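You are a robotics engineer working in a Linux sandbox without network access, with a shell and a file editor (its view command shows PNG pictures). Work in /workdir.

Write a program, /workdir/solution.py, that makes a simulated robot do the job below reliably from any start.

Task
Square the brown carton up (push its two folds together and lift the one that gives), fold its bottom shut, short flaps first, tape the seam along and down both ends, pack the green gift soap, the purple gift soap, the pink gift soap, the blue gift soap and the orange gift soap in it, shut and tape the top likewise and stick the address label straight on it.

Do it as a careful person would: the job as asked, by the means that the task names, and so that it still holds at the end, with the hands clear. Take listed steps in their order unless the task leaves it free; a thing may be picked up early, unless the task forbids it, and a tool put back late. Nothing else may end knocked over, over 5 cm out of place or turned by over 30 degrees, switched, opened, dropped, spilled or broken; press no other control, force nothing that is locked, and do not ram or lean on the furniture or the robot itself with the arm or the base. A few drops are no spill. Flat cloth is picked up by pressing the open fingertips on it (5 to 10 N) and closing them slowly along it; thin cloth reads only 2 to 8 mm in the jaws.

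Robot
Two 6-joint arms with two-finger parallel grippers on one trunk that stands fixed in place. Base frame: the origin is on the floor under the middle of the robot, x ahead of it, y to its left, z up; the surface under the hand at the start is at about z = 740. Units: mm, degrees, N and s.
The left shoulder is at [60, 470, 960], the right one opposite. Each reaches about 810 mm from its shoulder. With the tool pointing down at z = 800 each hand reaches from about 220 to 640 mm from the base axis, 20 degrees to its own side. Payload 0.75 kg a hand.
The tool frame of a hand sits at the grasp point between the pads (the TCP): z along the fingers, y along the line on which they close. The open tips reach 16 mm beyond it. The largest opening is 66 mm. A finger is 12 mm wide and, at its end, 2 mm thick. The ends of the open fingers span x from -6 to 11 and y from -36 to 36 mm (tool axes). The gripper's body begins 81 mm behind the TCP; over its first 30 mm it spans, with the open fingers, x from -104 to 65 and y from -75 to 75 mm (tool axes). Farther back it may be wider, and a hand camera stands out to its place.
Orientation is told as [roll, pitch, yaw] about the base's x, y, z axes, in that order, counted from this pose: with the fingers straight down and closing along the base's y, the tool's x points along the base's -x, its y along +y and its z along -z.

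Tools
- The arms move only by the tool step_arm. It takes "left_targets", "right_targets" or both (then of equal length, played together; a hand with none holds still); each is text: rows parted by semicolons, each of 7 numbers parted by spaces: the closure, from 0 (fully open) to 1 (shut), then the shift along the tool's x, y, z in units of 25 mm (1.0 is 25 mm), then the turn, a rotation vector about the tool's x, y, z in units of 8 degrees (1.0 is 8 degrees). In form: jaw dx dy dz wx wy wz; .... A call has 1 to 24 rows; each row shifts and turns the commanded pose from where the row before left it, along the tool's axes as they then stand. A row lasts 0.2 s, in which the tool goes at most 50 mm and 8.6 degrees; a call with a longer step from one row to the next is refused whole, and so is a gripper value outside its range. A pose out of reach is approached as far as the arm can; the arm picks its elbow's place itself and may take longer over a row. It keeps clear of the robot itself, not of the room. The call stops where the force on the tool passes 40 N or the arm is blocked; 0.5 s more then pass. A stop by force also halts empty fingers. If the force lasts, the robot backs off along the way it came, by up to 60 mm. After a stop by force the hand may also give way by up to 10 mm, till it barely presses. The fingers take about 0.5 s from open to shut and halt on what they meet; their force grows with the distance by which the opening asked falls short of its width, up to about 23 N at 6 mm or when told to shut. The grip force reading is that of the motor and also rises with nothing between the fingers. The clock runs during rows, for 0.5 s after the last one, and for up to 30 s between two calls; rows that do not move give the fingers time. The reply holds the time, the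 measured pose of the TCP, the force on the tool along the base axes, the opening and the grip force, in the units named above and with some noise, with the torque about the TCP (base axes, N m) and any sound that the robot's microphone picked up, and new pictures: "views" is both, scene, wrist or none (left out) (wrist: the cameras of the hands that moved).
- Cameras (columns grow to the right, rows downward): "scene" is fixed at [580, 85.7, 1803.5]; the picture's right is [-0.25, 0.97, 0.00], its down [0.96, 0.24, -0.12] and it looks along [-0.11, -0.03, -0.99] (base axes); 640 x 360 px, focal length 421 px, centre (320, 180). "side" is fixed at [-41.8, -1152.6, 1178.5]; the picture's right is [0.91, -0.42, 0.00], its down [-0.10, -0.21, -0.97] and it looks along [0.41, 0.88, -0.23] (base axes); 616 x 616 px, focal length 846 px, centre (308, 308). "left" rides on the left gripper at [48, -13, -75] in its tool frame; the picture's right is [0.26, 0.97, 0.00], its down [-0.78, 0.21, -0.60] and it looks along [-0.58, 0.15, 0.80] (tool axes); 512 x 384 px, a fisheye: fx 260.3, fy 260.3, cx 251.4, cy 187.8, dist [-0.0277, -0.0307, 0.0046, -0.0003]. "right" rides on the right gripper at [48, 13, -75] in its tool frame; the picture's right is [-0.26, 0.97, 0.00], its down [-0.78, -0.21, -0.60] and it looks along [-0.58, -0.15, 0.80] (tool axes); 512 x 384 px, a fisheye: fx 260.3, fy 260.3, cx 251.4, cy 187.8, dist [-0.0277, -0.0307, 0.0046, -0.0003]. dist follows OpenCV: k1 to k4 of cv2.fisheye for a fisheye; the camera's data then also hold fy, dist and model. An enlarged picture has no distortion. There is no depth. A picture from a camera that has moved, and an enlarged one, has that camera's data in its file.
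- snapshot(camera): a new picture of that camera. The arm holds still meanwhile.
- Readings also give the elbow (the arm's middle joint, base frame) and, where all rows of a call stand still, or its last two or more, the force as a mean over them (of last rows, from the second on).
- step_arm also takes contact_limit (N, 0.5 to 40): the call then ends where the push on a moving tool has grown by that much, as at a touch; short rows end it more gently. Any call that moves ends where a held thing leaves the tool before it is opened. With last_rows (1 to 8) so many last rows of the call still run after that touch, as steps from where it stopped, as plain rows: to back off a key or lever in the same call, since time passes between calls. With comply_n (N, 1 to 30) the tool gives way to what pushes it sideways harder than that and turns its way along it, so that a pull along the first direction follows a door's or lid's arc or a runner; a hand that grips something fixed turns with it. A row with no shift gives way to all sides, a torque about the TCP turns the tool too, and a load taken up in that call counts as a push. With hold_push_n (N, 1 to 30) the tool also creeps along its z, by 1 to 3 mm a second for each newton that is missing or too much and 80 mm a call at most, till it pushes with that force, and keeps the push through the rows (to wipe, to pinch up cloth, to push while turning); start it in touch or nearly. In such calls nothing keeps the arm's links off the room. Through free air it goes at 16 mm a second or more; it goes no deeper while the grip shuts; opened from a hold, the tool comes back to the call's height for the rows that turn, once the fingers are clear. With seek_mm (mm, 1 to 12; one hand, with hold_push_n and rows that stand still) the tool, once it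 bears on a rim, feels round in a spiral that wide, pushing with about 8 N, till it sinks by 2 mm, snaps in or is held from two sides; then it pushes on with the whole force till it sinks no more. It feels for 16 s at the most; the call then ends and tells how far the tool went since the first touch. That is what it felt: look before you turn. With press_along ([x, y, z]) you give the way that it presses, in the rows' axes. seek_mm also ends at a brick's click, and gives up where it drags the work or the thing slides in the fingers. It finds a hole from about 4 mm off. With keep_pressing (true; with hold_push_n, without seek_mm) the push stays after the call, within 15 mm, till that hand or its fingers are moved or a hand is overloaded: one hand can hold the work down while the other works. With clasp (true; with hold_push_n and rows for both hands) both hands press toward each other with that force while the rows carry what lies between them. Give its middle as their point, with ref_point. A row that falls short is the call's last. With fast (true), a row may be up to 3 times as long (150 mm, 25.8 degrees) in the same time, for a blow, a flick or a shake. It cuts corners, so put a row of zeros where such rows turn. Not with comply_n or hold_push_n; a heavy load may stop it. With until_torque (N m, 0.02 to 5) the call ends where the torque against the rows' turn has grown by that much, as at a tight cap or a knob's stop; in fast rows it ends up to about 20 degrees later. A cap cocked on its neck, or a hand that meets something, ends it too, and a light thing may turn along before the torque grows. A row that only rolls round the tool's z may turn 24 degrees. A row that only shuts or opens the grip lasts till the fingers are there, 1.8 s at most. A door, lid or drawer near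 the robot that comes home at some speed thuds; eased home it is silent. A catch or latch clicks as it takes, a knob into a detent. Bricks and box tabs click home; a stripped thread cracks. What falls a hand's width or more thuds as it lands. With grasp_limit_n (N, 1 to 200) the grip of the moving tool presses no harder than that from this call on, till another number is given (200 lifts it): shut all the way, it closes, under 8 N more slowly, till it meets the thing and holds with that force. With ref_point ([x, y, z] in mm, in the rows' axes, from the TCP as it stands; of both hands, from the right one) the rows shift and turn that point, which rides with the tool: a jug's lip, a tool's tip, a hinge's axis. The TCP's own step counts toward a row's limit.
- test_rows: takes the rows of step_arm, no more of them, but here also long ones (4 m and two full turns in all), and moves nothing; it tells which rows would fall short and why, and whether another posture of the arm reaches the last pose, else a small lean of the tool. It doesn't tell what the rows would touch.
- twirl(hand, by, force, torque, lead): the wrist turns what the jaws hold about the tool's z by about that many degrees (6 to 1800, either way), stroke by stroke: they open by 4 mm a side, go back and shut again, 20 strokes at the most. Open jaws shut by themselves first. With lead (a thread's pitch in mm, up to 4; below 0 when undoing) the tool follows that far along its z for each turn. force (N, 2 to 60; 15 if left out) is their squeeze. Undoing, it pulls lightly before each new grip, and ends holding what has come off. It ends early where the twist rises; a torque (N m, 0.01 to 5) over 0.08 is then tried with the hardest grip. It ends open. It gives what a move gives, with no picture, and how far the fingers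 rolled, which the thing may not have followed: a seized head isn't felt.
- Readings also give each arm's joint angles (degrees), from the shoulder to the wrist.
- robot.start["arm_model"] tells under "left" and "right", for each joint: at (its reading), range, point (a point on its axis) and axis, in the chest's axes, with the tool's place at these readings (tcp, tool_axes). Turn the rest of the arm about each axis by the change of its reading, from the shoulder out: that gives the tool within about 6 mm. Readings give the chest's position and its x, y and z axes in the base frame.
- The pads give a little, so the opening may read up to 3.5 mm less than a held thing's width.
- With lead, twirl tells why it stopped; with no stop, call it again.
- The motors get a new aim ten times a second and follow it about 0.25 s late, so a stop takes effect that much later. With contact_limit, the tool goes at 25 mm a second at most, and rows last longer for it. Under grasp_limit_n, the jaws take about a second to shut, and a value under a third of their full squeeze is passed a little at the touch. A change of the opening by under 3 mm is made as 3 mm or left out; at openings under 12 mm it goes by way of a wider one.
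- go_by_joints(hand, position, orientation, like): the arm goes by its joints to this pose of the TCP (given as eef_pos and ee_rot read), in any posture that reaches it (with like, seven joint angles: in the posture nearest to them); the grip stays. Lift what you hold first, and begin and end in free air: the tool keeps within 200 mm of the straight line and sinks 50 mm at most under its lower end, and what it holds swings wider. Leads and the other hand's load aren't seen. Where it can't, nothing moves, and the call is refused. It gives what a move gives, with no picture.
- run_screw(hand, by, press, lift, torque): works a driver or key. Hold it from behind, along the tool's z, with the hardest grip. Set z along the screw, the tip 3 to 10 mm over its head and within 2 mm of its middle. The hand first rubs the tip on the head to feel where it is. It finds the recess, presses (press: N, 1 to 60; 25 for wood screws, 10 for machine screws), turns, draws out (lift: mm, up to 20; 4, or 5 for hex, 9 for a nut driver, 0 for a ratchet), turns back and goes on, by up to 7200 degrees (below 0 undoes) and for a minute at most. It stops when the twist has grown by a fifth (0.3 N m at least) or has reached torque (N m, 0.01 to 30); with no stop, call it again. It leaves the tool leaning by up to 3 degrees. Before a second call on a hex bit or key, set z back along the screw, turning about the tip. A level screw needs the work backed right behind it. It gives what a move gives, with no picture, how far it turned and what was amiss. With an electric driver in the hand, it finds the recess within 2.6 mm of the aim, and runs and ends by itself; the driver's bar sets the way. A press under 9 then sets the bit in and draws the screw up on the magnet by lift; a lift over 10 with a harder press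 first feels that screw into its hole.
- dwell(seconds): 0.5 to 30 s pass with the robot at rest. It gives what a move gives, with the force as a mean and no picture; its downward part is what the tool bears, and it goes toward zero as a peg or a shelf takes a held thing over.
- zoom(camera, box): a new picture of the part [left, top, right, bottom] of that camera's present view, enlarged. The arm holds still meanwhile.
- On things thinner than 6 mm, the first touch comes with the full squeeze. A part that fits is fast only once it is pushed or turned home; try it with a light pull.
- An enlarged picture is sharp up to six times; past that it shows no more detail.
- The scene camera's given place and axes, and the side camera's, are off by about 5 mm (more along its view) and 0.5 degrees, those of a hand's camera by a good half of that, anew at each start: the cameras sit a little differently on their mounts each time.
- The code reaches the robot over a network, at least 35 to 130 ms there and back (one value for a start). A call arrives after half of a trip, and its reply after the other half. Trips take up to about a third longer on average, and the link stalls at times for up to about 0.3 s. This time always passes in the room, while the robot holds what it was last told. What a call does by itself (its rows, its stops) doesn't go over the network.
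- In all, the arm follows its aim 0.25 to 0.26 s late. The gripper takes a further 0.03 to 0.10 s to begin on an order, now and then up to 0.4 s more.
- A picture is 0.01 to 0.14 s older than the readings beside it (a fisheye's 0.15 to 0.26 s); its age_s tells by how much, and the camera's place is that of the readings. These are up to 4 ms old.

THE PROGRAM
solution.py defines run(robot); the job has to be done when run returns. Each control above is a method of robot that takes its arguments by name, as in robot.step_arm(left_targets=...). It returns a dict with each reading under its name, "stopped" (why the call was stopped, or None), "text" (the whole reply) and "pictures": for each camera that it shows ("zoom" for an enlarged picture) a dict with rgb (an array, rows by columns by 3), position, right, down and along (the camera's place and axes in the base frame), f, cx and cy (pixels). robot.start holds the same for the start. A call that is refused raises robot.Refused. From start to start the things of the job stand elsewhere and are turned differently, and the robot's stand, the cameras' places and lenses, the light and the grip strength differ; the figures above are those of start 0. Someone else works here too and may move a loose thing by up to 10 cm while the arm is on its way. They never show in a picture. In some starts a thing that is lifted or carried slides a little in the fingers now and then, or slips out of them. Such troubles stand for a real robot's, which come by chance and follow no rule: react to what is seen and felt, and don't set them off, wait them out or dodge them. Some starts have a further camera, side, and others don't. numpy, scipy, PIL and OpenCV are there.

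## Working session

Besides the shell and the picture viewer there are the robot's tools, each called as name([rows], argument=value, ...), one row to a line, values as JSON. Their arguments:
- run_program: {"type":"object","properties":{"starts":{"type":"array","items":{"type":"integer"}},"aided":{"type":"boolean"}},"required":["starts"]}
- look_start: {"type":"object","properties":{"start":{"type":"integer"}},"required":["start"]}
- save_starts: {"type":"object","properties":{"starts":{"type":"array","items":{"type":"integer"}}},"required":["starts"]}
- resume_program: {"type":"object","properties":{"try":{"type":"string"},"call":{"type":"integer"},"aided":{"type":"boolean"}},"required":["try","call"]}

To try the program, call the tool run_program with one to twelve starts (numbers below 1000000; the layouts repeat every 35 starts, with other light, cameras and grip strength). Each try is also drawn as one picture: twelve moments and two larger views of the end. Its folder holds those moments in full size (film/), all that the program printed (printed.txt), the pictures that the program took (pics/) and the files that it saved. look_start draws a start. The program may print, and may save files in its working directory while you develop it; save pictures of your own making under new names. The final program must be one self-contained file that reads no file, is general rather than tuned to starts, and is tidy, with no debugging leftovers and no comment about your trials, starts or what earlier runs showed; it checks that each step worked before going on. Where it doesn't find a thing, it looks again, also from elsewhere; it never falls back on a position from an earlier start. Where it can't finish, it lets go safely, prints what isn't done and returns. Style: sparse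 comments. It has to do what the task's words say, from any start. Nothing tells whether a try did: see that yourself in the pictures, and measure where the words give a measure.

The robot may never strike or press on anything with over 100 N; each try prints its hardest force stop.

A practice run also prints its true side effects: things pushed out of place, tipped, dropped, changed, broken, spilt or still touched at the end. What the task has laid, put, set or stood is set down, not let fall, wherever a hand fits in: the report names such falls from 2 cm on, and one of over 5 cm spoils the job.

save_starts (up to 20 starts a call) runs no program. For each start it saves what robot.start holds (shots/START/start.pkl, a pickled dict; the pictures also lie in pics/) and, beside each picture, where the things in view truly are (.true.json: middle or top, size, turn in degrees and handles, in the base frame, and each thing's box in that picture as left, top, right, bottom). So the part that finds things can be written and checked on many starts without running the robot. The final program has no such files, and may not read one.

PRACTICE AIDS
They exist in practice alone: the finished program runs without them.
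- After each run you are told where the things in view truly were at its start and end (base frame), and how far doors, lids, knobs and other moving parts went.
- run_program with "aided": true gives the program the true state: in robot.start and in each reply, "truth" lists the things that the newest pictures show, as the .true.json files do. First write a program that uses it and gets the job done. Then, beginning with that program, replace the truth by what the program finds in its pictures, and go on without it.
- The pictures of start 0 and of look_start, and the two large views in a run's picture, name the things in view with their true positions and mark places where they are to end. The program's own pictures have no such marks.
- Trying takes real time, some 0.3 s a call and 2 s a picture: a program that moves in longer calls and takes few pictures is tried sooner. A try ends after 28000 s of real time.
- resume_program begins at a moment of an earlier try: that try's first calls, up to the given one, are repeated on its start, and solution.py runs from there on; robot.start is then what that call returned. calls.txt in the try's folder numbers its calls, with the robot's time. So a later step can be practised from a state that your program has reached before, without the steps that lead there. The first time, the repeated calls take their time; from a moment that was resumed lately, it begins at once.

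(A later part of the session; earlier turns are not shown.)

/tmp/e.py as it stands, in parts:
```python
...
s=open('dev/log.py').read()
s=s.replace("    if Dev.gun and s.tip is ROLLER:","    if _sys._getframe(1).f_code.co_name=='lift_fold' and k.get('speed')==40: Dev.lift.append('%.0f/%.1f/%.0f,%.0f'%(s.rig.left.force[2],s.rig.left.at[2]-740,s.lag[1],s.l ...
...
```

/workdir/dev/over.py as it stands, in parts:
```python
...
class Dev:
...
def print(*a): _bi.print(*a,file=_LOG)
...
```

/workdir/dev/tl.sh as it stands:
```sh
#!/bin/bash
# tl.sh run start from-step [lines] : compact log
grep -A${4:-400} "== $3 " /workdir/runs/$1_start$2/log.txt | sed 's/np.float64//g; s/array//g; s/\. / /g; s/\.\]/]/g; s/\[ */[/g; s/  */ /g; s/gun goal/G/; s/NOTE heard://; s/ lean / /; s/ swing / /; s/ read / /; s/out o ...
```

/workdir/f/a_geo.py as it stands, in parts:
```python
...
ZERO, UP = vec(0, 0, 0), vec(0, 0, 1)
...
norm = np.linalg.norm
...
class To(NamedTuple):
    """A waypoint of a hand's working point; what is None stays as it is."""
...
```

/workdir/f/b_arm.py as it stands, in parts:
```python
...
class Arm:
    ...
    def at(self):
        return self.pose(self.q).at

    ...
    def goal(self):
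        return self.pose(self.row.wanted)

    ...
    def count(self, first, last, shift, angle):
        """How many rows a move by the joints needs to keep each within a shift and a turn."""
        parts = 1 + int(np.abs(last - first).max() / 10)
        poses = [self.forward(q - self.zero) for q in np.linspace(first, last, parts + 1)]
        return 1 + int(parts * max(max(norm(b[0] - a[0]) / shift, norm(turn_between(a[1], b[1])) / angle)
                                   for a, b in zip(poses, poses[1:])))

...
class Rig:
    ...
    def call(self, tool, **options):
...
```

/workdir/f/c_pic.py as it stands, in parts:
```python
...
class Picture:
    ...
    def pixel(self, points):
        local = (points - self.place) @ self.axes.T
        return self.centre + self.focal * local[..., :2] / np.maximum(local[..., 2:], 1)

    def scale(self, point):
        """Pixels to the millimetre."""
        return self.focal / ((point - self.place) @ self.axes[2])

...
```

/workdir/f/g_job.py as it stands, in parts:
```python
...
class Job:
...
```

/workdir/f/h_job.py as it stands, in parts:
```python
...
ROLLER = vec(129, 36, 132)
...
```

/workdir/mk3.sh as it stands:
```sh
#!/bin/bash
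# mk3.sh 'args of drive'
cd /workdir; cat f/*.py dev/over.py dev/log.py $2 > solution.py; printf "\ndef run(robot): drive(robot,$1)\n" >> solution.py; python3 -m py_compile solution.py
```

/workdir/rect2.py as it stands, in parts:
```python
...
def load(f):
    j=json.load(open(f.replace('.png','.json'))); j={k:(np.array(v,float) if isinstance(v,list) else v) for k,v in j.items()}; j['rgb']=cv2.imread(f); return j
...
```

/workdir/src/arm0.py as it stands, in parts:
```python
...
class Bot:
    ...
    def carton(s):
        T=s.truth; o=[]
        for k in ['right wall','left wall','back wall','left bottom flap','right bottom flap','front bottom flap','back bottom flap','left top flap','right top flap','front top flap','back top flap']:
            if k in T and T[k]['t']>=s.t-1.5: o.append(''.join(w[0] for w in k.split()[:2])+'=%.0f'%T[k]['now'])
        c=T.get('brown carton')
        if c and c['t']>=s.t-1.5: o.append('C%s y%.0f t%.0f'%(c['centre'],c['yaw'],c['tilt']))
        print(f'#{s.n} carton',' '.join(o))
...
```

```bash
cd /workdir && for s in 64 68 42 61; do echo "--- $s"; dev/tl.sh 115 $s 0 | cut -c1-220; done; echo; sed -n 1,22p runs/115_start67/log.txt | cut -c1-260; grep -h "lift\|felt" runs/115_start{64,68,42,61}/log.txt
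```

```text
--- 64
#0 == 0 find the things t0 real0
#42 label (([-66., -55]), (-0.8))
#44 look lying [425 -8 1 2 0 0 0 0] moved [5 -21 1] w? b[? ? ? ?] t[? ? ? ?]
#46 zero [-1.2 -0.1 0.1 1.2 1.4 0.7] [0.2 -0 -0 1 -1.4 2.6] bounds 212 -278 185 Thing(middle=([574 , -82.5, 740 ]), angle=(8.0)) n 9
#46 == 1 square the carton t83 real71
#65 look lying [434 22 8 2 0 0 0 0] moved [3 0 0] true-est [-2 -5.9 -1.1] w? b[? 0 0 0] t[? 0 ? 0]
#82 felt left 24.3/2 24.2/5 22.3/5 20.7/5 17.9/5 15.6/6 14.4/5 13.1/6 11.6/5 11.6/5 11.4/7 11.4/11
#89 NOTE left hand : row 1 (row 1: the arm would meet the robot's body; short by 3.0 mm and 1.0 degrees)
#90 end pin lz743
#91 look lying [436 21 8 2 0 0 0 0] moved [2 -1 0] true-est [-1.7 -5.7 -1.1] w? b[? 0 -0 0] t[? 0 0 0]
#103 felt right 15.5/5 14.6/11 13.5/12 13.3/12 13.0/12 11.8/14 11.1/18 11.0/21
#121 lift dip49 15/2.8 16/2.8/4,2 15/2.8/5,1 14/2.8/5,1 16/2.9/6,1 15/2.8/-3,2 15/2.8/-5,1 14/2.8/-4,1 15/2.8/-4,1 15/2.8/-4,2 14/2.8/-4,2
#125 look lying [436 21 9 14 0 0 0 0] moved [0 0 1] true-est [-2.2 -6.4 -0.1] w? b[? -1 0 0] t[? 0 0 0]
#125 TROUBLE the carton is not square ['square:1072'] l[89 738 1160] gap0.0 r[302 -613 1149] gap65.9
#127 w? b[? ? ? ?] t[? ? ? ?]
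#128 FAILED Trouble('the carton is not square') ['attempt:981', 'told:1818', 'square:1072']
#130 w? b[? ? ? ?] t[? ? ? ?]
--- 68
#0 == 0 find the things t0 real0
#43 label (([27., 111]), (0.3))
#51 look lying [471 172 14 2 0 0 0 0] moved [51 -4 14] w? b[? 0 0 ?] t[? 0 0 ?]
#53 zero [-1.2 -0.1 0.3 1.8 1.7 1.5] [1.2 -0.1 -0 -1.2 -1 -0.5] bounds 306 -110 343 Thing(middle=([648 , 99.7, 740 ]), angle=(5.0)) n 9
#53 == 1 square the carton t97 real81
#71 look lying [465 179 0 2 0 0 0 0] moved [7 -4 0] true-est [3.1 -3.3 -1.1] w? b[? 0 -0 0] t[? 0 ? 0]
#87 look lying [462 180 -1 2 0 0 0 0] moved [4 -3 -1] true-est [2.9 -3.4 -1.1] w? b[? 0 -0 0] t[? 0 ? 0]
#102 felt left 21.2/5 20.5/5 19.0/6 17.4/6 15.8/6 14.0/6 12.5/6 11.5/6 11.3/7 11.0/11 10.9/13
#104 NOTE left hand : row 3 (row 3: the arm would meet the robot's body; short by 3.0 mm and 0.0 degrees)
#110 end pin lz743
#111 look lying [463 179 -1 2 0 0 0 0] moved [1 -1 0] true-est [3.4 -3.8 -1.1] w? b[? 0 -0 0] t[? 0 0 0]
#122 felt right 12.0/4 9.2/4 8.9/4 6.2/4 4.9/5 3.6/4 3.6/11
#138 lift dip43 10/2.9 4/1.2/-3,-0 5/1.1/-5,-2 5/1.1/-5,-2 4/1.1/-6,-2 5/1.1/-6,-1 5/1.1/-5,-1 5/1.1/-6,-3 4/1.1/-6,-3 4/1.1/-6,-4 5/1.1/-5,-5
#142 look lying [466 188 -2 2 0 0 0 0] moved [3 8 -1] true-est [3.2 -4.1 -0.6] w? b[? 0 0 -0] t[? 0 0 0]
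#142 TROUBLE the carton is not square ['square:1072'] l[109 779 1269] gap0.0 r[276 -630 1131] gap65.6
#144 w? b[? ? ? ?] t[? ? ? ?]
#145 FAILED Trouble('the carton is not square') ['attempt:981', 'told:1818', 'square:1072']
#147 w? b[? ? ? ?] t[? ? ? ?]
--- 42
#0 == 0 find the things t0 real0
#43 label (([-10., 79]), (0.2))
#51 look lying [414 118 -1 2 0 0 0 0] moved [-6 -11 -1] w? b[? 0 0 ?] t[? 0 0 ?]
#53 zero [-0.3 -0.2 -0.1 -0.9 0.8 1.5] [-0 -0.3 -0.2 1.6 -1.3 0.3] bounds 260 -143 280 Thing(middle=([648., 43., 740]), angle=(0.0)) n 9
#53 == 1 square the carton t94 real77
#69 look lying [458 142 0 2 0 0 0 0] moved [0 1 0] true-est [-3.4 -6.5 -1.1] w? b[-0 0 0 0] t[? 0 ? 0]
#81 felt left 21.5/5 19.4/5 17.8/5 16.3/5 15.4/5 14.2/7 14.1/9 14.0/10 14.2/12
#83 NOTE left hand : row 3 (row 3: the arm would meet the robot's body; short by 4.0 mm and 0.0 degrees)
#84 NOTE left hand : row 1 (row 1: the arm would meet the robot's body; short by 3.0 mm and 0.0 degrees)
#85 NOTE left hand : row 1 (row 1: the arm would meet the robot's body; short by 6.0 mm and 1.0 degrees)
#89 end pin lz746
#90 look lying [458 142 0 2 0 0 0 0] moved [0 0 0] true-est [-3.6 -6.5 -1.1] w? b[-0 0 -0 0] t[? 0 0 ?]
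#99 felt right 12.6/4 11.6/4 9.7/5 7.1/4 6.1/5 4.3/7 4.4/11
#117 lift dip44 5/6.3 4/6.2/-7,-3 5/6.2/-7,-4 7/6.2/-7,-4 6/6.2/-8,-3 4/6.2/-8,-3 6/6.2/-7,-3 5/6.2/-7,-3 5/6.2/-9,-5 5/6.2/-7,-4 5/6.2/-8,-8
#121 look lying [458 149 -1 2 0 0 0 0] moved [0 7 -1] true-est [-2.8 -6.2 -0.6] w? b[0 0 -0 0] t[? 0 0 ?]
#121 TROUBLE the carton is not square ['square:1072'] l[108 774 1248] gap0.0 r[285 -635 1143] gap66.0
#123 w? b[? ? ? ?] t[? ? ? ?]
#124 FAILED Trouble('the carton is not square') ['attempt:981', 'told:1818', 'square:1072']
#126 w? b[? ? ? ?] t[? ? ? ?]
--- 61
#0 == 0 find the things t0 real0
#43 label (([-24., 86]), (1.2))
#51 look lying [399 162 24 2 0 0 0 0] moved [-21 10 24] w? b[? 0 0 ?] t[? 0 0 ?]
#53 zero [0.7 0 0.1 -2.8 0.8 -2.2] [-0.4 -0.2 -0.2 1.9 0.6 0.3] bounds 258 -134 317 Thing(middle=([634 , 93.5, 740 ]), angle=(2.0)) n 9
#53 == 1 square the carton t91 real75
#69 look lying [458 154 1 2 0 0 0 0] moved [0 -3 1] true-est [1 -2.8 -1.1] w2 b[-0 0 ? 0] t[? 0 ? ?]
#82 felt left 23.8/4 21.1/6 19.0/5 17.7/6 16.7/5 15.3/5 13.6/6 13.5/9 13.0/10 12.9/12
#88 end pin lz744
#89 look lying [465 155 -1 2 0 0 0 0] moved [7 1 -2] true-est [0.7 -2.6 -1.1] w2 b[-0 0 -0 0] t[? ? 0 ?]
#103 felt right 14.7/3 11.8/4 10.9/4 9.6/5 6.7/4 6.1/4 4.0/5 2.9/5 2.7/6 2.7/9
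#121 lift dip42 19/4.2 19/4.4/0,2 19/4.4/0,1 20/4.4/-2,-2 20/4.4/-2,-1 20/4.4/-2,-0 19/4.4/-3,-0 19/4.4/-6,-3 20/4.4/-6,-5 19/4.4/-6,-5 20/4.4/-9,-14
#124 look lying [429 89 4 88 0 0 0 0] moved [-36 -66 5] true-est [27.7 27.1 18.5] w78 b[0 0 -1 -0] t[? ? 1 ?]
#124 == 2 stand it bottom up t223 real225
#132 gap 2.4 N 30.6 lag [-0.2 -0.6 -0.6]
#141 look on its [378 7 55 80 -2 -2 -1 2] moved [-7 4 0] true-est [1.4 -4.2 -1 ] -10 w80 b[0 0 1 -0] t[? ? ? 0]
#141 == 3 fold the bottom's short flaps t262 real263
#170 followed 22 l at [88 25 -40] lag [1 -1 1] push [2 1 -4] r at [-87 25 -39] lag [-1 -1 -0] push [-2 2 -3]
#175 look on its [377 9 52 86 60 89 -2 1] moved [-1 2 -3] true-est [2.3 -5.2 -1 ] -3 w87 b[96 96 -2 -2] t[-0 ? ? ?]
#175 TROUBLE a short flap stands up ['fold_short_flaps:1197'] l[158 694 1111] gap0.0 r[250 -641 1118] gap0.0
#177 w? b[? ? ? ?] t[? ? ? ?]
#177 FAILED Trouble('a short flap stands up') ['attempt:981', 'told:1818', 'fold_short_flaps:1197']
#179 w? b[? ? ? ?] t[? ? ? ?]

#0 == 0 find the things t0 real0
#43 label (array([-72.,  16.]), np.float64(-1.0))
#45 look lying [391  60   5   2   0   0   0   0] moved [-29  -1   5]  w? b[? ? ? ?] t[? ? ? ?]
#47 zero [ 0.2 -0.2  0.1  0.2  0.3 -4.7] [ 1.5  0.1 -0.1 -4.   0.2  3. ] bounds 206 -207 210 Thing(middle=array([554. , -14.4, 740. ]), angle=np.float64(-8.0)) n 10
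#47 == 1 square the carton t85 real72
#66 look lying [439  74  -7   2   0   0   0   0] moved [-1 -2  1] true-est [ 2.2  2.3 -1.1] w? b[? 0 0 0] t[? 0 0 -1]
#78 felt left 21.1/5 20.0/5 18.3/6 16.8/6 16.5/5 15.6/8 15.4/9 15.3/11
#82 NOTE left hand out of reach, approached as far as the arm can: row 2 (row 2: the arm would meet the robot's body; short by 3.0 mm and 1.0 degrees)
#84 NOTE left hand out of reach, approached as far as the arm can: row 1 (row 1: the arm would meet the robot's body; short by 6.0 mm and 0.0 degrees)
#84 end pin lz747
#85 look lying [441  74  -8   2   0   0   0   0] moved [ 3  0 -1] true-est [ 2.4  2.1 -1.1] w? b[? -0 -0 0] t[? 0 0 -1]
#98 felt right 14.3/3 11.9/5 11.1/4 9.0/5 6.5/6 5.3/6 4.1/5 2.6/6 1.8/10
#116 lift dip44 3/7.3 3/7.2/-1,1 4/7.2/0,1 3/7.2/-0,-0 2/7.2/-2,0 3/7.2/-1,0 4/7.2/-1,0 3/7.2/-3,-2 2/7.2/-4,-2 2/7.2/-3,-3 2/7.0/-1,-10
#120 look lying [445  70  -9  94   0   0   0   0] moved [ 3 -4 -1] true-est [0.7 4.7 0.4] w? b[? 1 -0 -0] t[? 0 0 -1]
#120 == 2 stand it bottom up t226 real228
#126 gap 2.5 N 25.6 lag [ 0.3  1.7 -4.4]
#135 look on its [361 -69  53  88   0  -1  -1   0] moved [-5  2  0] true-est [ 1.3 -0.5 -1. ] 0 w90 b[1 1 0 0] t[? ? ? -1]
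#135 == 3 fold the bottom's short flaps t265 real264
#163 followed 19 l at [ 85.  21. -36.] lag [ 4. -1. -3.] push [ 2. -0. -5.] r at [-88.  20. -39.] lag [-0. -0.  0.] push [-2. -1. -0.]
#168 look on its [366 -72  51  86  85  88  -2   0] moved [ 4 -4 -2] true-est [ 2.3 -0.9 -1. ] -3 w87 b[90 93 0 0] t[? 0 ? ?]
#168 == 4 fold the bottom's long flaps t324 real327
#191 followed 15 l at [19. 29.  8.] lag [ 1.  0. -3.] push [-2. -0. -5.] r at [ 20. -29.   8.] lag [ 0. -0. -2.] push [-0.  0. -6.]
#82 felt left 24.3/2 24.2/5 22.3/5 20.7/5 17.9/5 15.6/6 14.4/5 13.1/6 11.6/5 11.6/5 11.4/7 11.4/11
#103 felt right 15.5/5 14.6/11 13.5/12 13.3/12 13.0/12 11.8/14 11.1/18 11.0/21
#121 lift dip49 15/2.8 16/2.8/4,2 15/2.8/5,1 14/2.8/5,1 16/2.9/6,1 15/2.8/-3,2 15/2.8/-5,1 14/2.8/-4,1 15/2.8/-4,1 15/2.8/-4,2 14/2.8/-4,2
#102 felt left 21.2/5 20.5/5 19.0/6 17.4/6 15.8/6 14.0/6 12.5/6 11.5/6 11.3/7 11.0/11 10.9/13
#122 felt right 12.0/4 9.2/4 8.9/4 6.2/4 4.9/5 3.6/4 3.6/11
#138 lift dip43 10/2.9 4/1.2/-3,-0 5/1.1/-5,-2 5/1.1/-5,-2 4/1.1/-6,-2 5/1.1/-6,-1 5/1.1/-5,-1 5/1.1/-6,-3 4/1.1/-6,-3 4/1.1/-6,-4 5/1.1/-5,-5
#81 felt left 21.5/5 19.4/5 17.8/5 16.3/5 15.4/5 14.2/7 14.1/9 14.0/10 14.2/12
#99 felt right 12.6/4 11.6/4 9.7/5 7.1/4 6.1/5 4.3/7 4.4/11
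#117 lift dip44 5/6.3 4/6.2/-7,-3 5/6.2/-7,-4 7/6.2/-7,-4 6/6.2/-8,-3 4/6.2/-8,-3 6/6.2/-7,-3 5/6.2/-7,-3 5/6.2/-9,-5 5/6.2/-7,-4 5/6.2/-8,-8
#82 felt left 23.8/4 21.1/6 19.0/5 17.7/6 16.7/5 15.3/5 13.6/6 13.5/9 13.0/10 12.9/12
#103 felt right 14.7/3 11.8/4 10.9/4 9.6/5 6.7/4 6.1/4 4.0/5 2.9/5 2.7/6 2.7/9
#121 lift dip42 19/4.2 19/4.4/0,2 19/4.4/0,1 20/4.4/-2,-2 20/4.4/-2,-1 20/4.4/-2,-0 19/4.4/-3,-0 19/4.4/-6,-3 20/4.4/-6,-5 19/4.4/-6,-5 20/4.4/-9,-14
```

```bash
cd /workdir && cat dev/show.py | head -30; python3 dev/show.py 2 1 115:61:89,124 115:64:91,125; sed -n '23,400p' runs/115_start67/log.txt | grep -v "gun goal" | cut -c1-160 | awk '{printf "%s | ", $0} /look|TROUB/{print ""}' | sed 's/NOTE heard://g'
```

```text
"show.py cols scale run:start:n,n,n ..."
from ld import *
cols,sc=int(sys.argv[1]),float(sys.argv[2]); ims=[]
for a in sys.argv[3:]:
    r,s,ns=a.split(':'); D=glob.glob(f'/workdir/runs/{r}_start{s}')[0]; have=sorted(int(f[-8:-4]) for f in glob.glob(D+'/shot/*.pkl'))
    for n in ns.split(','):
        for k in ([h for h in have if int(n.split('-')[0])<=h<=int(n.split('-')[1])] if '-' in n else [min(have,key=lambda h:abs(h-int(n)))]):
            d=shot(f'{D}/shot/{k:04d}.pkl'); im=d['rgb']; f=sc*640/im.shape[1] if im.shape[1]>im.shape[0] else sc*480/im.shape[0]; im=cv2.resize(im,None,fx=f,fy=f,interpolation=cv2.INTER_AREA); cv2.putText(im,f'{s}#{k}',(4,16),0,.55,(255,255,0),2); ims.append(im)
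sheet(ims,cols)
#195 look on its [365 -72  49  86  85  85  52  48] moved [-1  0 -1] true-est [ 1.4 -0.3 -1. ] -2 w? b[88 93 52 53] t[? ? 2 0] | 
#195 == 5 tape the bottom t375 real376 | #212 followed 6 l at [92. -1.  8.] lag [ 0.  1. -3.] push [ 2.  1. -7.] | #213 end hold_shut lz917 | #219 glance (array([-8.,  4.]), 0) | #227 gap 22.9 N 10.5 lag [0.8 0.2 1.1] | #230 gap 21.7 N 25.8 lag [2.2 0.5 2.1] | #231 end take_gun lz916 rz889 | #247  rip | #249  rip | #259  rip | #267  rip | #269  rip, rip | #271  rip | #278  rip | #282  rip | #288  rip | #290  rip | #300  rip | #360  snap | #360 ends {-1} | #366 gap 22.3 N 8.6 lag [ 1.2 -0.4  0.9] | #369 end put_gun | #371 look on its [366 -70  50  86  90  90  90  90] moved [1 2 0] true-est [ 1.   1.9 -1. ] -2 w? b[? 93 90 90] t[? ? 1 ?] | 
#386 followed 4 l at [93. -1.  7.] lag [-1.  1. -2.] push [-0.  0. -1.] | #387 end hold_shut lz916 | #393 glance (array([-7.,  4.]), 0) | #405 gap 22.9 N 10.1 lag [ 0.5  0.3 -0.7] | #408 gap 21.7 N 26.0 lag [3.3 2.2 2.2] | #409 end take_gun lz916 rz887 | #425  rip | #427  rip | #437  rip | #445  rip | #447  rip, rip | #449  rip | #457  rip | #459  rip | #467  rip | #469  rip | #479  rip | #537  snap | #539 ends {-1} | #545 gap 22.3 N 9.5 lag [ 1.  -0.3  0.7] | #548 end put_gun | #550 look on its [366 -68  51  86  90  90  90  90] moved [0 2 1] true-est [ 0.9  1.8 -1. ] -1 w? b[? 93 90 90] t[? ? 1 ?] | 
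#560 followed 4 l at [92.  0.  7.] lag [ 0. -0. -2.] push [ 1. -1. -1.] | #561 end hold_shut lz916 | #566 glance (array([1., 3.]), 0) | #577 gap 23.2 N 10.1 lag [ 0.4  1.  -1. ] | #580 gap 21.7 N 25.7 lag [3.3 1.3 2.2] | #581 end take_gun lz916 rz890 | #597  rip | #599  rip | #609  rip | #617  rip | #619  rip, rip | #621  rip | #629  rip | #631  rip | #639  rip | #641  rip | #651  rip | #711  snap | #711 ends {-1} | #717 gap 22.6 N 8.8 lag [ 1.3 -1.2  0.6] | #720 end put_gun | #722 look on its [366 -68  52  86  90  90  90  90] moved [0 0 1] true-est [ 0.7  2.1 -1. ] -2 w? b[? 93 90 90] t[? ? 1 ?] | 
#722 TROUBLE the tape does not cover the seam and its ends ['tape:1240'] l[ 317.  591. 1163.] gap0.0 r[ 224. -722. 1159.] gap36.3 | 
#724 w? b[? ? ? ?] t[? ? ? ?] | #725 FAILED Trouble('the tape does not cover the seam and its ends') ['attempt:981', 'told:1818', 'tape:1240'] | #727 w? b[? ? ? ?] t[? ? ? ?] | 
```

View /workdir/v/a.png

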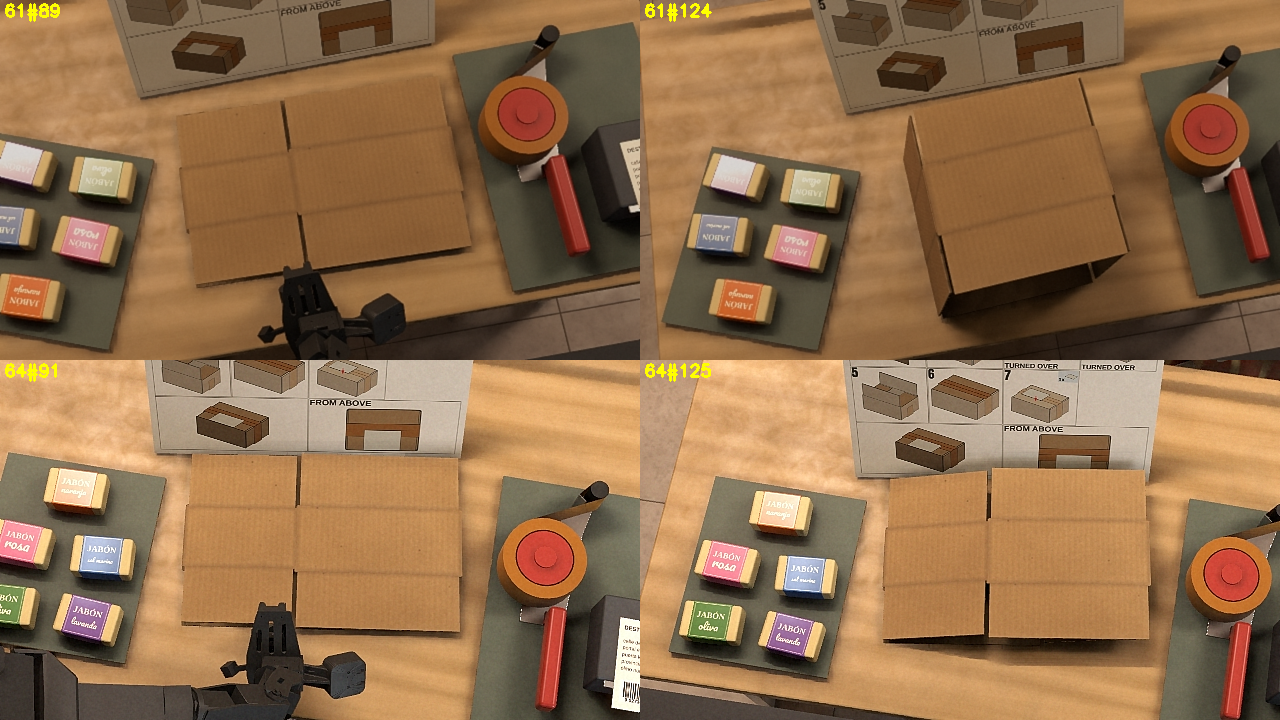

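```bash
cd /workdir && sed -n '112,126p' runs/115_start61/calls.txt | cut -c1-200; ls runs/115_start61/film; cat dev/film.py
```

```text
112 187.5 s step_arm
113 189.3 s step_arm
114 191.1 s step_arm
115 192.9 s step_arm
116 194.7 s step_arm
117 196.4 s step_arm
118 209.0 s dwell
119 212.0 s step_arm
120 213.4 s step_arm
121 216.1 s step_arm
122 221.6 s step_arm
123 222.7 s step_arm
124 222.8 s zoom
125 234.8 s step_arm
126 236.0 s step_arm
00_0s.png
01_20s.png
02_45s.png
03_62s.png
04_81s.png
05_108s.png
06_135s.png
07_170s.png
08_209s.png
09_249s.png
10_319s.png
11_320s.png
"film.py cols scale run:start:i,i [crop l,t,r,b]"
from ld import *
cols,sc=int(sys.argv[1]),float(sys.argv[2]); ims=[]
for a in sys.argv[3:]:
    r,s,ns,*c=a.split(':')
    for n in ns.split(','):
        f=glob.glob(f'/workdir/runs/{r}_start{s}/film/{int(n):02d}_*')[0]; im=cv2.imread(f)[...,::-1]; print(im.shape,end='')
        if c: l,t,rr,b=map(int,c[0].split(',')); im=im[t:b,l:rr]
        im=cv2.resize(im,None,fx=sc,fy=sc,interpolation=cv2.INTER_AREA if sc<1 else cv2.INTER_CUBIC); cv2.putText(im,s+' '+f.split('_')[-1][:-4],(4,16),0,.55,(255,255,0),2); ims.append(im)
sheet(ims,cols)
```

```bash
cd /workdir && python3 dev/film.py 2 1 115:61:8,9; python3 - <<'E'
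import pickle
d=pickle.load(open('/workdir/runs/115_start61/shot/0124.pkl','rb'))
for t in d['truth']:
    if 'carton' in t['name']: print({k:v for k,v in t.items() if k not in('box','size')})
E
```

```text
(400, 640, 3)(400, 640, 3){'name': 'brown carton', 'centre': [428.0, 110.0, 742.0], 'yaw': -86.0, 'tilt': 0, 'foot_top_z': [740.0, 743.0]}
{'name': 'brown carton inside', 'top': [389.0, 107.0, 818.0], 'yaw': -86.0}
```

View /workdir/v/a.png

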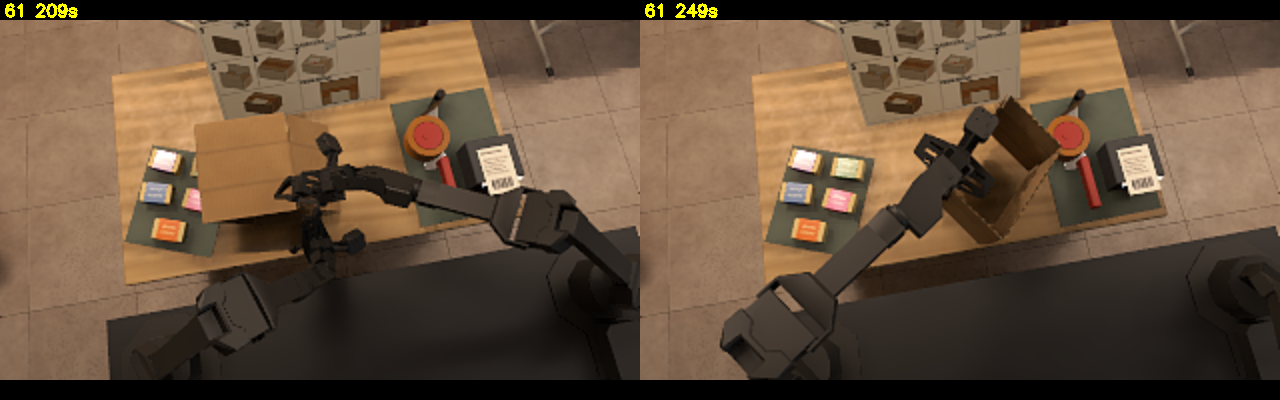

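```bash
cd /workdir && dev/tl.sh 115 67 5 | awk '{n=substr($1,2)+0} n>231 && n<362'
```

```text
#234 G [-140 0 -58] [-139 -4 -64] F0 g21.7 true [-136 0 -71] tool [1 -3 7] tilt -52 0 -4
#238 G [-140 -0 -58] [-139 -1 -60] F0 g21.7 true [-136 -3 -66] tool [6 -3 4] tilt -52 1 -2
#240 G [-122 0 -58] [-130 -1 -62] F0 g21.7 true [-127 -1 -69] tool [5 -4 5] tilt -51 1 -3
#242 G [-122 -0 -58] [-128 -1 -59] F4 g22.0 true [-126 -3 -70] tool [7 -8 4] tilt -50 2 -2
#244 G [-128 0 -55] [-126 -1 -56] F4 g22.0 true [-126 -1 -70] tool [6 -11 6] tilt -51 2 -3
#246 G [-126 0 -55] [-126 -1 -56] F4 g22.0 true [-127 -4 -70] tool [7 -12 4] tilt -50 2 -2
#247  rip
#248 G [-126 0 -17] [-126 -2 -19] F4 g22.0 true [-126 -4 -33] tool [7 -11 5] tilt -50 2 -2
#249  rip
#250 G [-126 0 7] [-126 -1 6] F4 g22.0 true [-126 -4 -9] tool [8 -13 4] tilt -50 2 -2
#252 G [-125 0 17] [-124 -0 19] F2 g22.0 true [-120 -4 8] tool [9 -7 5] tilt -51 1 -2
#254 G [-122 0 31] [-119 -1 29] F0 g22.0 true [-119 -5 15] tool [8 -10 3] tilt -51 1 -2
#256 G [-110 -0 30] [-108 -1 30] F0 g22.0 true [-112 -2 17] tool [7 -11 5] tilt -32 1 1
#258 G [-92 0 24] [-88 1 26] F0 g22.0 true [-91 -2 16] tool [8 -6 4] tilt -22 1 1
#259  rip
#260 G [-88 -0 11] [-84 5 22] F0 g22.0 true [-83 3 15] tool [6 -2 5] tilt -24 1 -2
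#262 G [-88 -0 11] [-89 0 17] F4 g22.0 true [-82 -4 14] tool [7 5 1] tilt -24 -0 -1
#264 G [-88 -0 17] [-93 -6 16] F4 g22.3 true [-87 -10 14] tool [6 5 0] tilt -23 -0 1
#266 G [-88 -0 16] [-93 -4 16] F4 g22.3 true [-85 -6 14] tool [5 6 2] tilt -23 0 -1
#267  rip
#268 G [-60 -0 16] [-70 -4 15] F4 g22.3 true [-61 -6 14] tool [4 7 2] tilt -23 0 -1
#269  rip, rip
#270 G [-15 -0 16] [-24 -3 14] F4 g22.3 true [-15 -9 14] tool [7 8 -2] tilt -24 -0 1
#271  rip
#272 G [30 -0 16] [21 -3 15] F4 g22.6 true [30 -9 14] tool [7 9 -1] tilt -24 -0 1
#278  rip
#279 G [30 -0 13] [34 2 17] F2 g22.3 true [45 -4 14] tool [7 11 -2] tilt -5 0 -0
#281 G [30 0 11] [35 5 20] F0 g22.3 true [41 -5 14] tool [9 8 -4] tilt 20 -0 -4
#282  rip
#283 G [30 0 11] [41 2 18] F4 g21.7 true [39 -6 13] tool [9 -0 -2] tilt 22 -0 -2
#285 G [30 -0 18] [41 -3 18] F4 g21.7 true [39 -10 14] tool [8 -0 -1] tilt 22 -1 -1
#287 G [30 -0 18] [41 -3 18] F4 g21.7 true [39 -10 14] tool [8 -0 -1] tilt 22 -1 -1
#288  rip
#289 G [70 -0 18] [72 -3 17] F4 g21.7 true [69 -10 14] tool [8 -1 -1] tilt 26 -2 -0
#290  rip
#291 G [104 -0 18] [106 -4 17] F4 g21.7 true [102 -11 14] tool [9 -2 -1] tilt 30 -2 -1
#293 G [122 0 16] [127 -3 11] F0 g21.7 true [123 -10 9] tool [8 -2 -1] tilt 35 -1 -2
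#295 G [140 -0 14] [145 -3 9] F0 g21.7 true [141 -10 7] tool [8 -2 -1] tilt 45 4 -2
#297 G [140 0 -14] [144 -2 -19] F0 g21.7 true [139 -9 -20] tool [8 -3 -2] tilt 56 5 0
#299 G [122 -0 -14] [132 -3 -20] F0 g22.0 true [130 -9 -24] tool [8 1 -2] tilt 55 5 -1
#300  rip
#301 G [122 0 -14] [124 -3 -16] F4 g22.6 true [130 -9 -29] tool [6 13 -4] tilt 52 6 -3
#303 G [124 -1 -4] [120 0 -7] F4 g22.9 true [129 -9 -24] tool [8 17 -7] tilt 53 7 -3
#305 G [120 -1 -0] [119 -1 -3] F4 g23.2 true [128 -12 -22] tool [9 20 -8] tilt 54 7 -2
#307 G [119 -1 -51] [118 -3 -54] F4 g23.2 true [128 -14 -72] tool [8 20 -9] tilt 55 7 -2
#309 G [131 -0 -51] [136 -2 -55] F0 g23.2 true [144 -18 -75] tool [12 21 -12] tilt 54 6 1
#311 G [131 -0 3] [136 -3 -2] F0 g23.2 true [146 -17 -22] tool [10 22 -11] tilt 54 7 1
#313 G [113 -0 3] [120 -3 -3] F0 g23.2 true [131 -17 -24] tool [9 23 -11] tilt 53 7 1
#315 G [113 -0 3] [114 -1 -0] F5 g24.2 true [129 -17 -25] tool [10 28 -15] tilt 52 8 -2
#317 G [114 0 9] [113 -1 3] F5 g24.5 true [129 -18 -25] tool [11 31 -15] tilt 52 9 -2
#319 G [113 0 9] [113 -1 3] F5 g24.5 true [129 -19 -24] tool [11 31 -16] tilt 52 9 -2
#321 G [113 0 -45] [113 -2 -50] F5 g24.5 true [129 -20 -77] tool [10 31 -16] tilt 53 9 -2
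#323 G [129 -1 -45] [131 -3 -51] F0 g24.5 true [149 -22 -78] tool [11 31 -18] tilt 53 8 -7
#325 G [129 -1 9] [131 -4 4] F0 g24.5 true [148 -22 -23] tool [11 30 -17] tilt 53 8 -7
#327 G [111 -1 9] [114 -2 3] F0 g24.5 true [132 -19 -24] tool [10 32 -16] tilt 53 8 -6
#329 G [111 -1 9] [112 -2 5] F6 g24.5 true [129 -18 -23] tool [11 31 -16] tilt 53 9 -7
#331 G [112 -1 9] [111 -2 6] F6 g24.5 true [130 -17 -22] tool [10 32 -16] tilt 52 10 -8
#333 G [111 -1 9] [111 -2 6] F6 g24.5 true [130 -17 -22] tool [10 32 -16] tilt 52 10 -8
#335 G [111 -1 -45] [112 -1 -47] F6 g24.5 true [129 -19 -74] tool [11 31 -17] tilt 53 9 -8
#337 G [129 1 -45] [134 -2 -50] F0 g24.5 true [149 -23 -79] tool [11 32 -17] tilt 52 8 2
#339 G [129 1 9] [134 -2 4] F0 g24.5 true [149 -22 -23] tool [10 32 -17] tilt 52 8 3
#341 G [111 1 9] [115 -2 4] F0 g24.5 true [130 -22 -24] tool [11 31 -17] tilt 52 8 2
#343 G [111 1 9] [114 -2 4] F6 g24.5 true [129 -22 -25] tool [11 32 -17] tilt 52 9 1
#345 G [114 1 9] [113 -2 5] F6 g24.5 true [128 -22 -24] tool [11 32 -17] tilt 52 10 -1
#347 G [113 1 9] [113 -2 5] F6 g24.5 true [128 -22 -24] tool [11 32 -17] tilt 52 10 -1
#349 G [113 1 -45] [112 -3 -50] F6 g24.8 true [129 -25 -79] tool [12 33 -20] tilt 51 9 -1
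#351 G [108 2 -48] [111 3 -40] F6 g24.8 true [131 -28 -66] tool [16 34 -24] tilt 39 7 -4
#353 G [106 3 -49] [112 5 -39] F6 g24.8 true [135 -29 -61] tool [17 35 -27] tilt 34 5 -4
#355 G [105 3 -51] [114 7 -38] F6 g24.8 true [139 -27 -58] tool [17 35 -27] tilt 29 4 -4
#357 G [135 3 -51] [138 0 -54] F0 g24.2 true [157 -30 -72] tool [17 29 -22] tilt 31 2 -2
#359 G [135 3 79] [140 -0 73] F0 g24.2 true [160 -30 57] tool [15 29 -23] tilt 30 2 -2
#360  snap
#360 ends {-1}
```

```bash
cd /workdir && cat dev/t_tail.py | head -30; python3 dev/show.py 3 .66 115:67:301,305,307,313,317,319,359,361,371
```

```text
"t_tail.py run:start:n,n ... unrolled tape from the close-ups"
from tl import *
ims=[]
for a in sys.argv[1:]:
  r,s,ns=a.split(':'); want=[int(n) for n in ns.split(',')]
  for d,p,e,fr in looks(f'{r}_start{s}'):
    n=int(d['name'][-3:])
    if not any(w%1000-n in (0,1) for w in want): continue
    c,_=e.fitted(Edges(p,e.middle),20,10)
    t=np.arange(-190,190,.85); n=np.arange(-70,70,.85)
    P=c.top+np.clip(t,-112,112)[None,:,None]*c.u+n[:,None,None]*c.n-UP*np.maximum(np.abs(t)-112,0)[None,:,None]
    im=(255*(p.colours(P)/255)**.6).astype(np.uint8); cv2.putText(im,d['name'],(4,16),0,.55,(255,255,0),2)
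    for k in (-152,-112,112,152): cv2.line(im,(int((k+190)/.85),0),(int((k+190)/.85),25),(0,255,255),1)
    ims.append(im)
sheet(ims,3)
```

View /workdir/v/a.png

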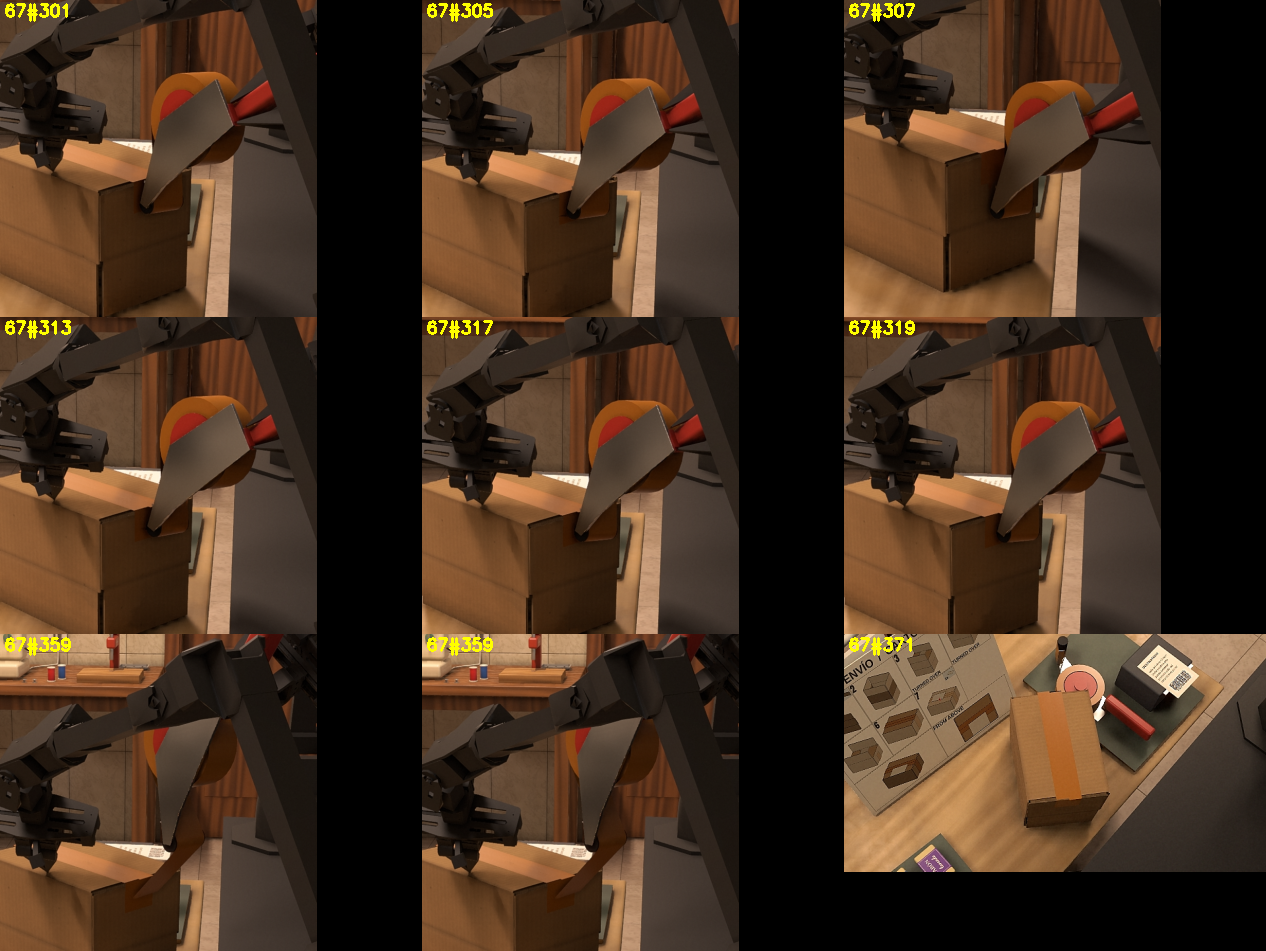

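```bash
cd /workdir && cat > dev/t_far.py <<'E'
import glob,re,numpy as np,sys
side=int(sys.argv[1])
for f in sorted(glob.glob('/workdir/runs/1[01]*_start*/log.txt')):
    last=None; rips=0; acc=''; out=[]
    for ln in open(f):
        if 'heard' in ln: rips+=ln.count('rip'); acc+='S'*ln.count('snap')
        m=re.search(r'gun goal \[(.*?)\] read \[(.*?)\] F(\d+).*true \[(.*?)\].*tilt (\S+) lean (\S+) swing (\S+)',ln)
        if m:
            t=np.array(m[4].split(),float); F=int(m[3])
            if side*t[0]>112 and t[2]<0:
                if rips or (F and last is not None and side*(last[2]-t[2])>12 and side*t[0]<136): acc+=f' {"R"*rips or "-"}[{t[0]:.0f},n{t[1]:.0f},{last[2]:.0f}>{t[2]:.0f} t{m[5]} l{m[6]} s{m[7]}]'
            last=t
        if 'gun goal' in ln: rips=0
        if 'put_gun' in ln or 'TROUBLE' in ln:
            if acc: print(f[14:25].replace('_start',':'),acc[:215])
            acc=''
E
python3 dev/t_far.py 1
```

```text
109:20 SS
110:20 S
111:42 S
111:42 S
111:42 S
111:42 S
111:42 S
111:42 S
111:42 S
111:42 S
111:42 S
111:42 S
111:55 S
111:55 S
111:55 SS
111:55 S
111:59 S
111:59 S
111:59 SS
111:59 S
111:59 SS
111:61 SS
111:61 SS
111:61 SS
111:61 SS
111:61 SS
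111:61 SS
111:75 S
111:75 S
111:75 S
111:75 S
111:75 S
111:75 S
111:75 SS
111:75 S
113:42 S -[129,n-19,-37>-80 t46 l17 s-14] -[132,n-18,-34>-76 t44 l18 s-18] -[129,n-24,-39>-79 t45 l16 s-8]
113:42  -[129,n-12,-20>-37 t46 l19 s-13]S -[129,n-13,-38>-80 t45 l20 s-13] -[131,n-18,-38>-81 t44 l20 s-19] -[131,n-21,-44>-82 t45 l19 s-10]
113:42 S -[129,n-17,-37>-78 t45 l17 s-11] -[131,n-16,-35>-75 t45 l18 s-18] -[131,n-27,-40>-80 t44 l16 s-9]
113:55  R[131,n4,-13>-15 t52 l4 s4] R[131,n8,-12>-55 t52 l4 s2]S
113:61 S
113:68 S -[118,n-95,-50>-92 t42 l8 s-32]
113:68 SS
114:42  -[129,n-14,-23>-73 t47 l13 s-6]S
114:61  R[128,n-1,-7>-55 t51 l16 s1]S
115:67  R[130,n-9,-24>-29 t52 l6 s-3] -[128,n-14,-22>-72 t55 l7 s-2] -[129,n-20,-24>-77 t53 l9 s-2] -[129,n-19,-22>-74 t53 l9 s-8] -[129,n-25,-24>-79 t51 l9 s-1]S
115:67  R[128,n-10,-31>-35 t51 l6 s-3] -[129,n-19,-23>-76 t55 l6 s-2] -[129,n-27,-28>-83 t52 l7 s-2] -[129,n-26,-24>-78 t53 l7 s-7] -[128,n-29,-31>-86 t51 l8 s-1]S
115:67  R[127,n-12,-20>-24 t54 l4 s-3] -[128,n-14,-19>-72 t55 l5 s-2] -[128,n-20,-17>-70 t55 l6 s0] -[128,n-17,-15>-69 t55 l6 s-4] -[128,n-25,-19>-74 t54 l6 s2]S
```

```bash
cd /workdir && cat > dev/x5.py <<'E'
TRIES=1
Dev.gun=False
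_mv2=Arm.move
def move(s,*w,**k):
    _mv2(s,*w,**k)
    if s.tip is ROLLER and not Dev.gun and norm(s.goal.at-Dev.job.carton.at(140,0,-14))<3:
        Dev.gun=True; experiment(Dev.job,s); raise SystemExit
Arm.move=move
def peek(job,point,span):
    point=job.carton.at(112,0,-30); span=200
    p=Picture(job.rig.robot_pictures['side']); h=min(span*p.scale(point)/2,308); m=np.clip(p.pixel(point),h,616-h); job.rig.call('zoom',camera='side',box=[int(v) for v in (*m-h,*m+h)])
Job.put_gun=lambda s:None
def experiment(j,arm):
    b=j.carton; P=-4*b.u
    def land(n,z):
        arm.move(To(b.at(138,n,z),push=ZERO),speed=40); arm.move(To(b.at(123,n,z)),To(push=P),To(),speed=20)
    land(8,2)
    for z in range(-6,-70,-8): arm.move(To(b.at(123,8,z)),speed=20)
    arm.move(To(b.at(150,8,-60),push=ZERO),speed=40)
    arm.move(To(b.at(160,8,-20),push=ZERO),speed=40)
    arm.move(To(b.at(160,8,20),push=ZERO),speed=40)
E
./mk3.sh "resume=('115',5),last=5" dev/x5.py
```

```text
(no output)
```

resume_program(try="115_start67", call=195, aided=true)

```text
start 67: the program ran to its end; ended at 522 s after 102 calls; force stops 0; side effects: tape gun is still touched; parcel back bottom is still touched; picture: runs/116_start67/film.png
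truly, at the start (base frame, mm): brown carton middle [394.0, 62.0, 742.0], turned -86.0 degrees; green gift soap middle [302.0, 261.0, 764.0], turned -6.0 degrees; brown carton inside top [354.0, 59.0, 818.0], turned -86.0 degrees; purple gift soap middle [410.0, 245.0, 764.0], turned -13.0 degrees; pink gift soap middle [314.0, 345.0, 764.0], turned -11.0 degrees; blue gift soap middle [423.0, 329.0, 764.0], turned -4.0 degrees; orange gift soap middle [382.0, 421.0, 764.0], turned -7.0 degrees; address label middle [319.0, -400.0, 824.0], turned -91.0 degrees; brown carton front bottom flap middle [310.0, 56.0, 742.0], turned to 0.0 degrees (shut 90.0, open 0.0); brown carton left bottom flap middle [311.0, 91.0, 748.0], turned to 0.0 degrees (shut 90.0, open 0.0); brown carton back bottom flap middle [322.0, -94.0, 751.0], turned to 0.0 degrees (shut 90.0, open 0.0); brown carton left wall middle [391.0, 97.0, 748.0], turned to 2.0 degrees (shut 90.0, open 0.0); brown carton back wall middle [405.0, -87.0, 751.0], turned to 178.0 degrees (shut 90.0, open 0.0); brown carton left top flap middle [471.0, 103.0, 748.0], turned to 0.0 degrees (shut 90.0, open 0.0); brown carton front top flap middle [477.0, 69.0, 742.0], turned to 0.0 degrees (shut 90.0, open 0.0); brown carton back top flap middle [489.0, -81.0, 751.0], turned to -0.0 degrees (shut 90.0, open 0.0)
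truly, at the end (base frame, mm): brown carton middle [314.0, -129.0, 861.0], turned -41.0 degrees; green gift soap middle [302.0, 262.0, 764.0], turned -6.0 degrees; brown carton inside top [365.0, -71.0, 901.0], turned -41.0 degrees; purple gift soap middle [413.0, 254.0, 764.0], turned -7.0 degrees; pink gift soap middle [315.0, 346.0, 764.0], turned -11.0 degrees; blue gift soap middle [423.0, 329.0, 764.0], turned -4.0 degrees; orange gift soap middle [382.0, 421.0, 764.0], turned -7.0 degrees; address label middle [319.0, -400.0, 824.0], turned -91.0 degrees; brown carton back bottom flap middle [393.0, -44.0, 907.0], turned to 90.3 degrees (shut 90.0, open 0.0); brown carton back wall middle [418.0, -15.0, 861.0], turned to 91.4 degrees (shut 90.0, open 0.0); red tape gun middle [167.0, 66.0, 1039.0], turned -33.0 degrees; brown carton left bottom flap middle [310.0, -24.0, 901.0], turned to 93.3 degrees (shut 90.0, open 0.0); brown carton front bottom flap middle [340.0, -100.0, 907.0], turned to 89.6 degrees (shut 90.0, open 0.0); brown carton left wall middle [282.0, 2.0, 861.0], turned to 88.6 degrees (shut 90.0, open 0.0); brown carton back top flap middle [418.0, -15.0, 778.0], turned to 0.1 degrees (shut 90.0, open 0.0); brown carton left top flap middle [282.0, 2.0, 782.0], turned to 0.0 degrees (shut 90.0, open 0.0)
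truly, parts that move: brown carton front bottom flap turns from 90 (shut) to 0 (open) degrees: 0 at the start, -6.2 to 90.3 on the way, 89.6 at the end; brown carton left bottom flap turns from 90 (shut) to 0 (open) degrees: 0 at the start, -0.5 to 155.6 on the way, 93.3 at the end; brown carton back bottom flap turns from 90 (shut) to 0 (open) degrees: 0 at the start, -1.6 to 90.3 on the way, 90.3 at the end; brown carton left wall turns from 90 (shut) to 0 (open) degrees: 2 at the start, 2 to 135 on the way, 88.6 at the end; brown carton back wall turns from 90 (shut) to 0 (open) degrees: 178 at the start, 45 to 178 on the way, 91.4 at the end; brown carton left top flap turns from 90 (shut) to 0 (open) degrees: 0 at the start, 0 to 0 on the way, 0 at the end; brown carton front top flap turns from 90 (shut) to 0 (open) degrees: 0 at the start, -0.7 to 3.1 on the way, 1 at the end; brown carton back top flap turns from 90 (shut) to 0 (open) degrees: -0 at the start, -1.5 to 2.6 on the way, 0.1 at the end
```

```bash
cd /workdir && ls runs | tail -2; dev/tl.sh 116 67 5 | grep -v "^#... *rip$" | head -0; dev/tl.sh 116 67 5 | awk '/ G /{p=1} p' | sed 's/tool \[[^]]*\]//'
```

```text
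115_start68
116_start67
#273 G [138 8 2] [141 7 -3] F0 g22.0 true [135 2 -5]  tilt 56 7 1
#275 G [123 8 2] [124 10 2] F4 g22.6 true [128 -3 -11]  tilt 51 8 -3
#276  rip
#277 G [123 8 -6] [122 10 -5] F4 g22.6 true [129 -3 -20]  tilt 51 8 -3
#279 G [123 8 -14] [122 10 -13] F4 g22.6 true [128 -1 -28]  tilt 51 8 -2
#281 G [123 8 -22] [122 9 -21] F4 g22.6 true [127 -3 -36]  tilt 51 8 -3
#283 G [123 8 -30] [122 9 -30] F4 g22.6 true [129 -1 -46]  tilt 51 8 -3
#285 G [123 8 -38] [122 9 -38] F4 g22.6 true [129 -1 -54]  tilt 51 8 -3
#287 G [123 8 -46] [122 9 -45] F4 g22.6 true [129 -3 -60]  tilt 51 8 -3
#289 G [123 8 -54] [121 9 -55] F4 g22.9 true [128 -3 -71]  tilt 51 8 -4
#291 G [123 8 -62] [121 9 -61] F4 g22.9 true [128 -3 -78]  tilt 51 8 -4
#293 G [150 8 -60] [155 7 -64] F0 g22.9 true [163 -4 -80]  tilt 50 8 -3
#295 G [160 8 -20] [164 6 -22] F0 g22.9 true [171 -6 -37]  tilt 49 8 -2
#297 G [160 8 20] [164 7 18] F0 g22.9 true [172 -3 1]  tilt 48 10 -1
```

```bash
cd /workdir && python3 dev/show.py 4 .66 116:67:273,275,277,281,285,291,293,297
```

```text
(no output)
```

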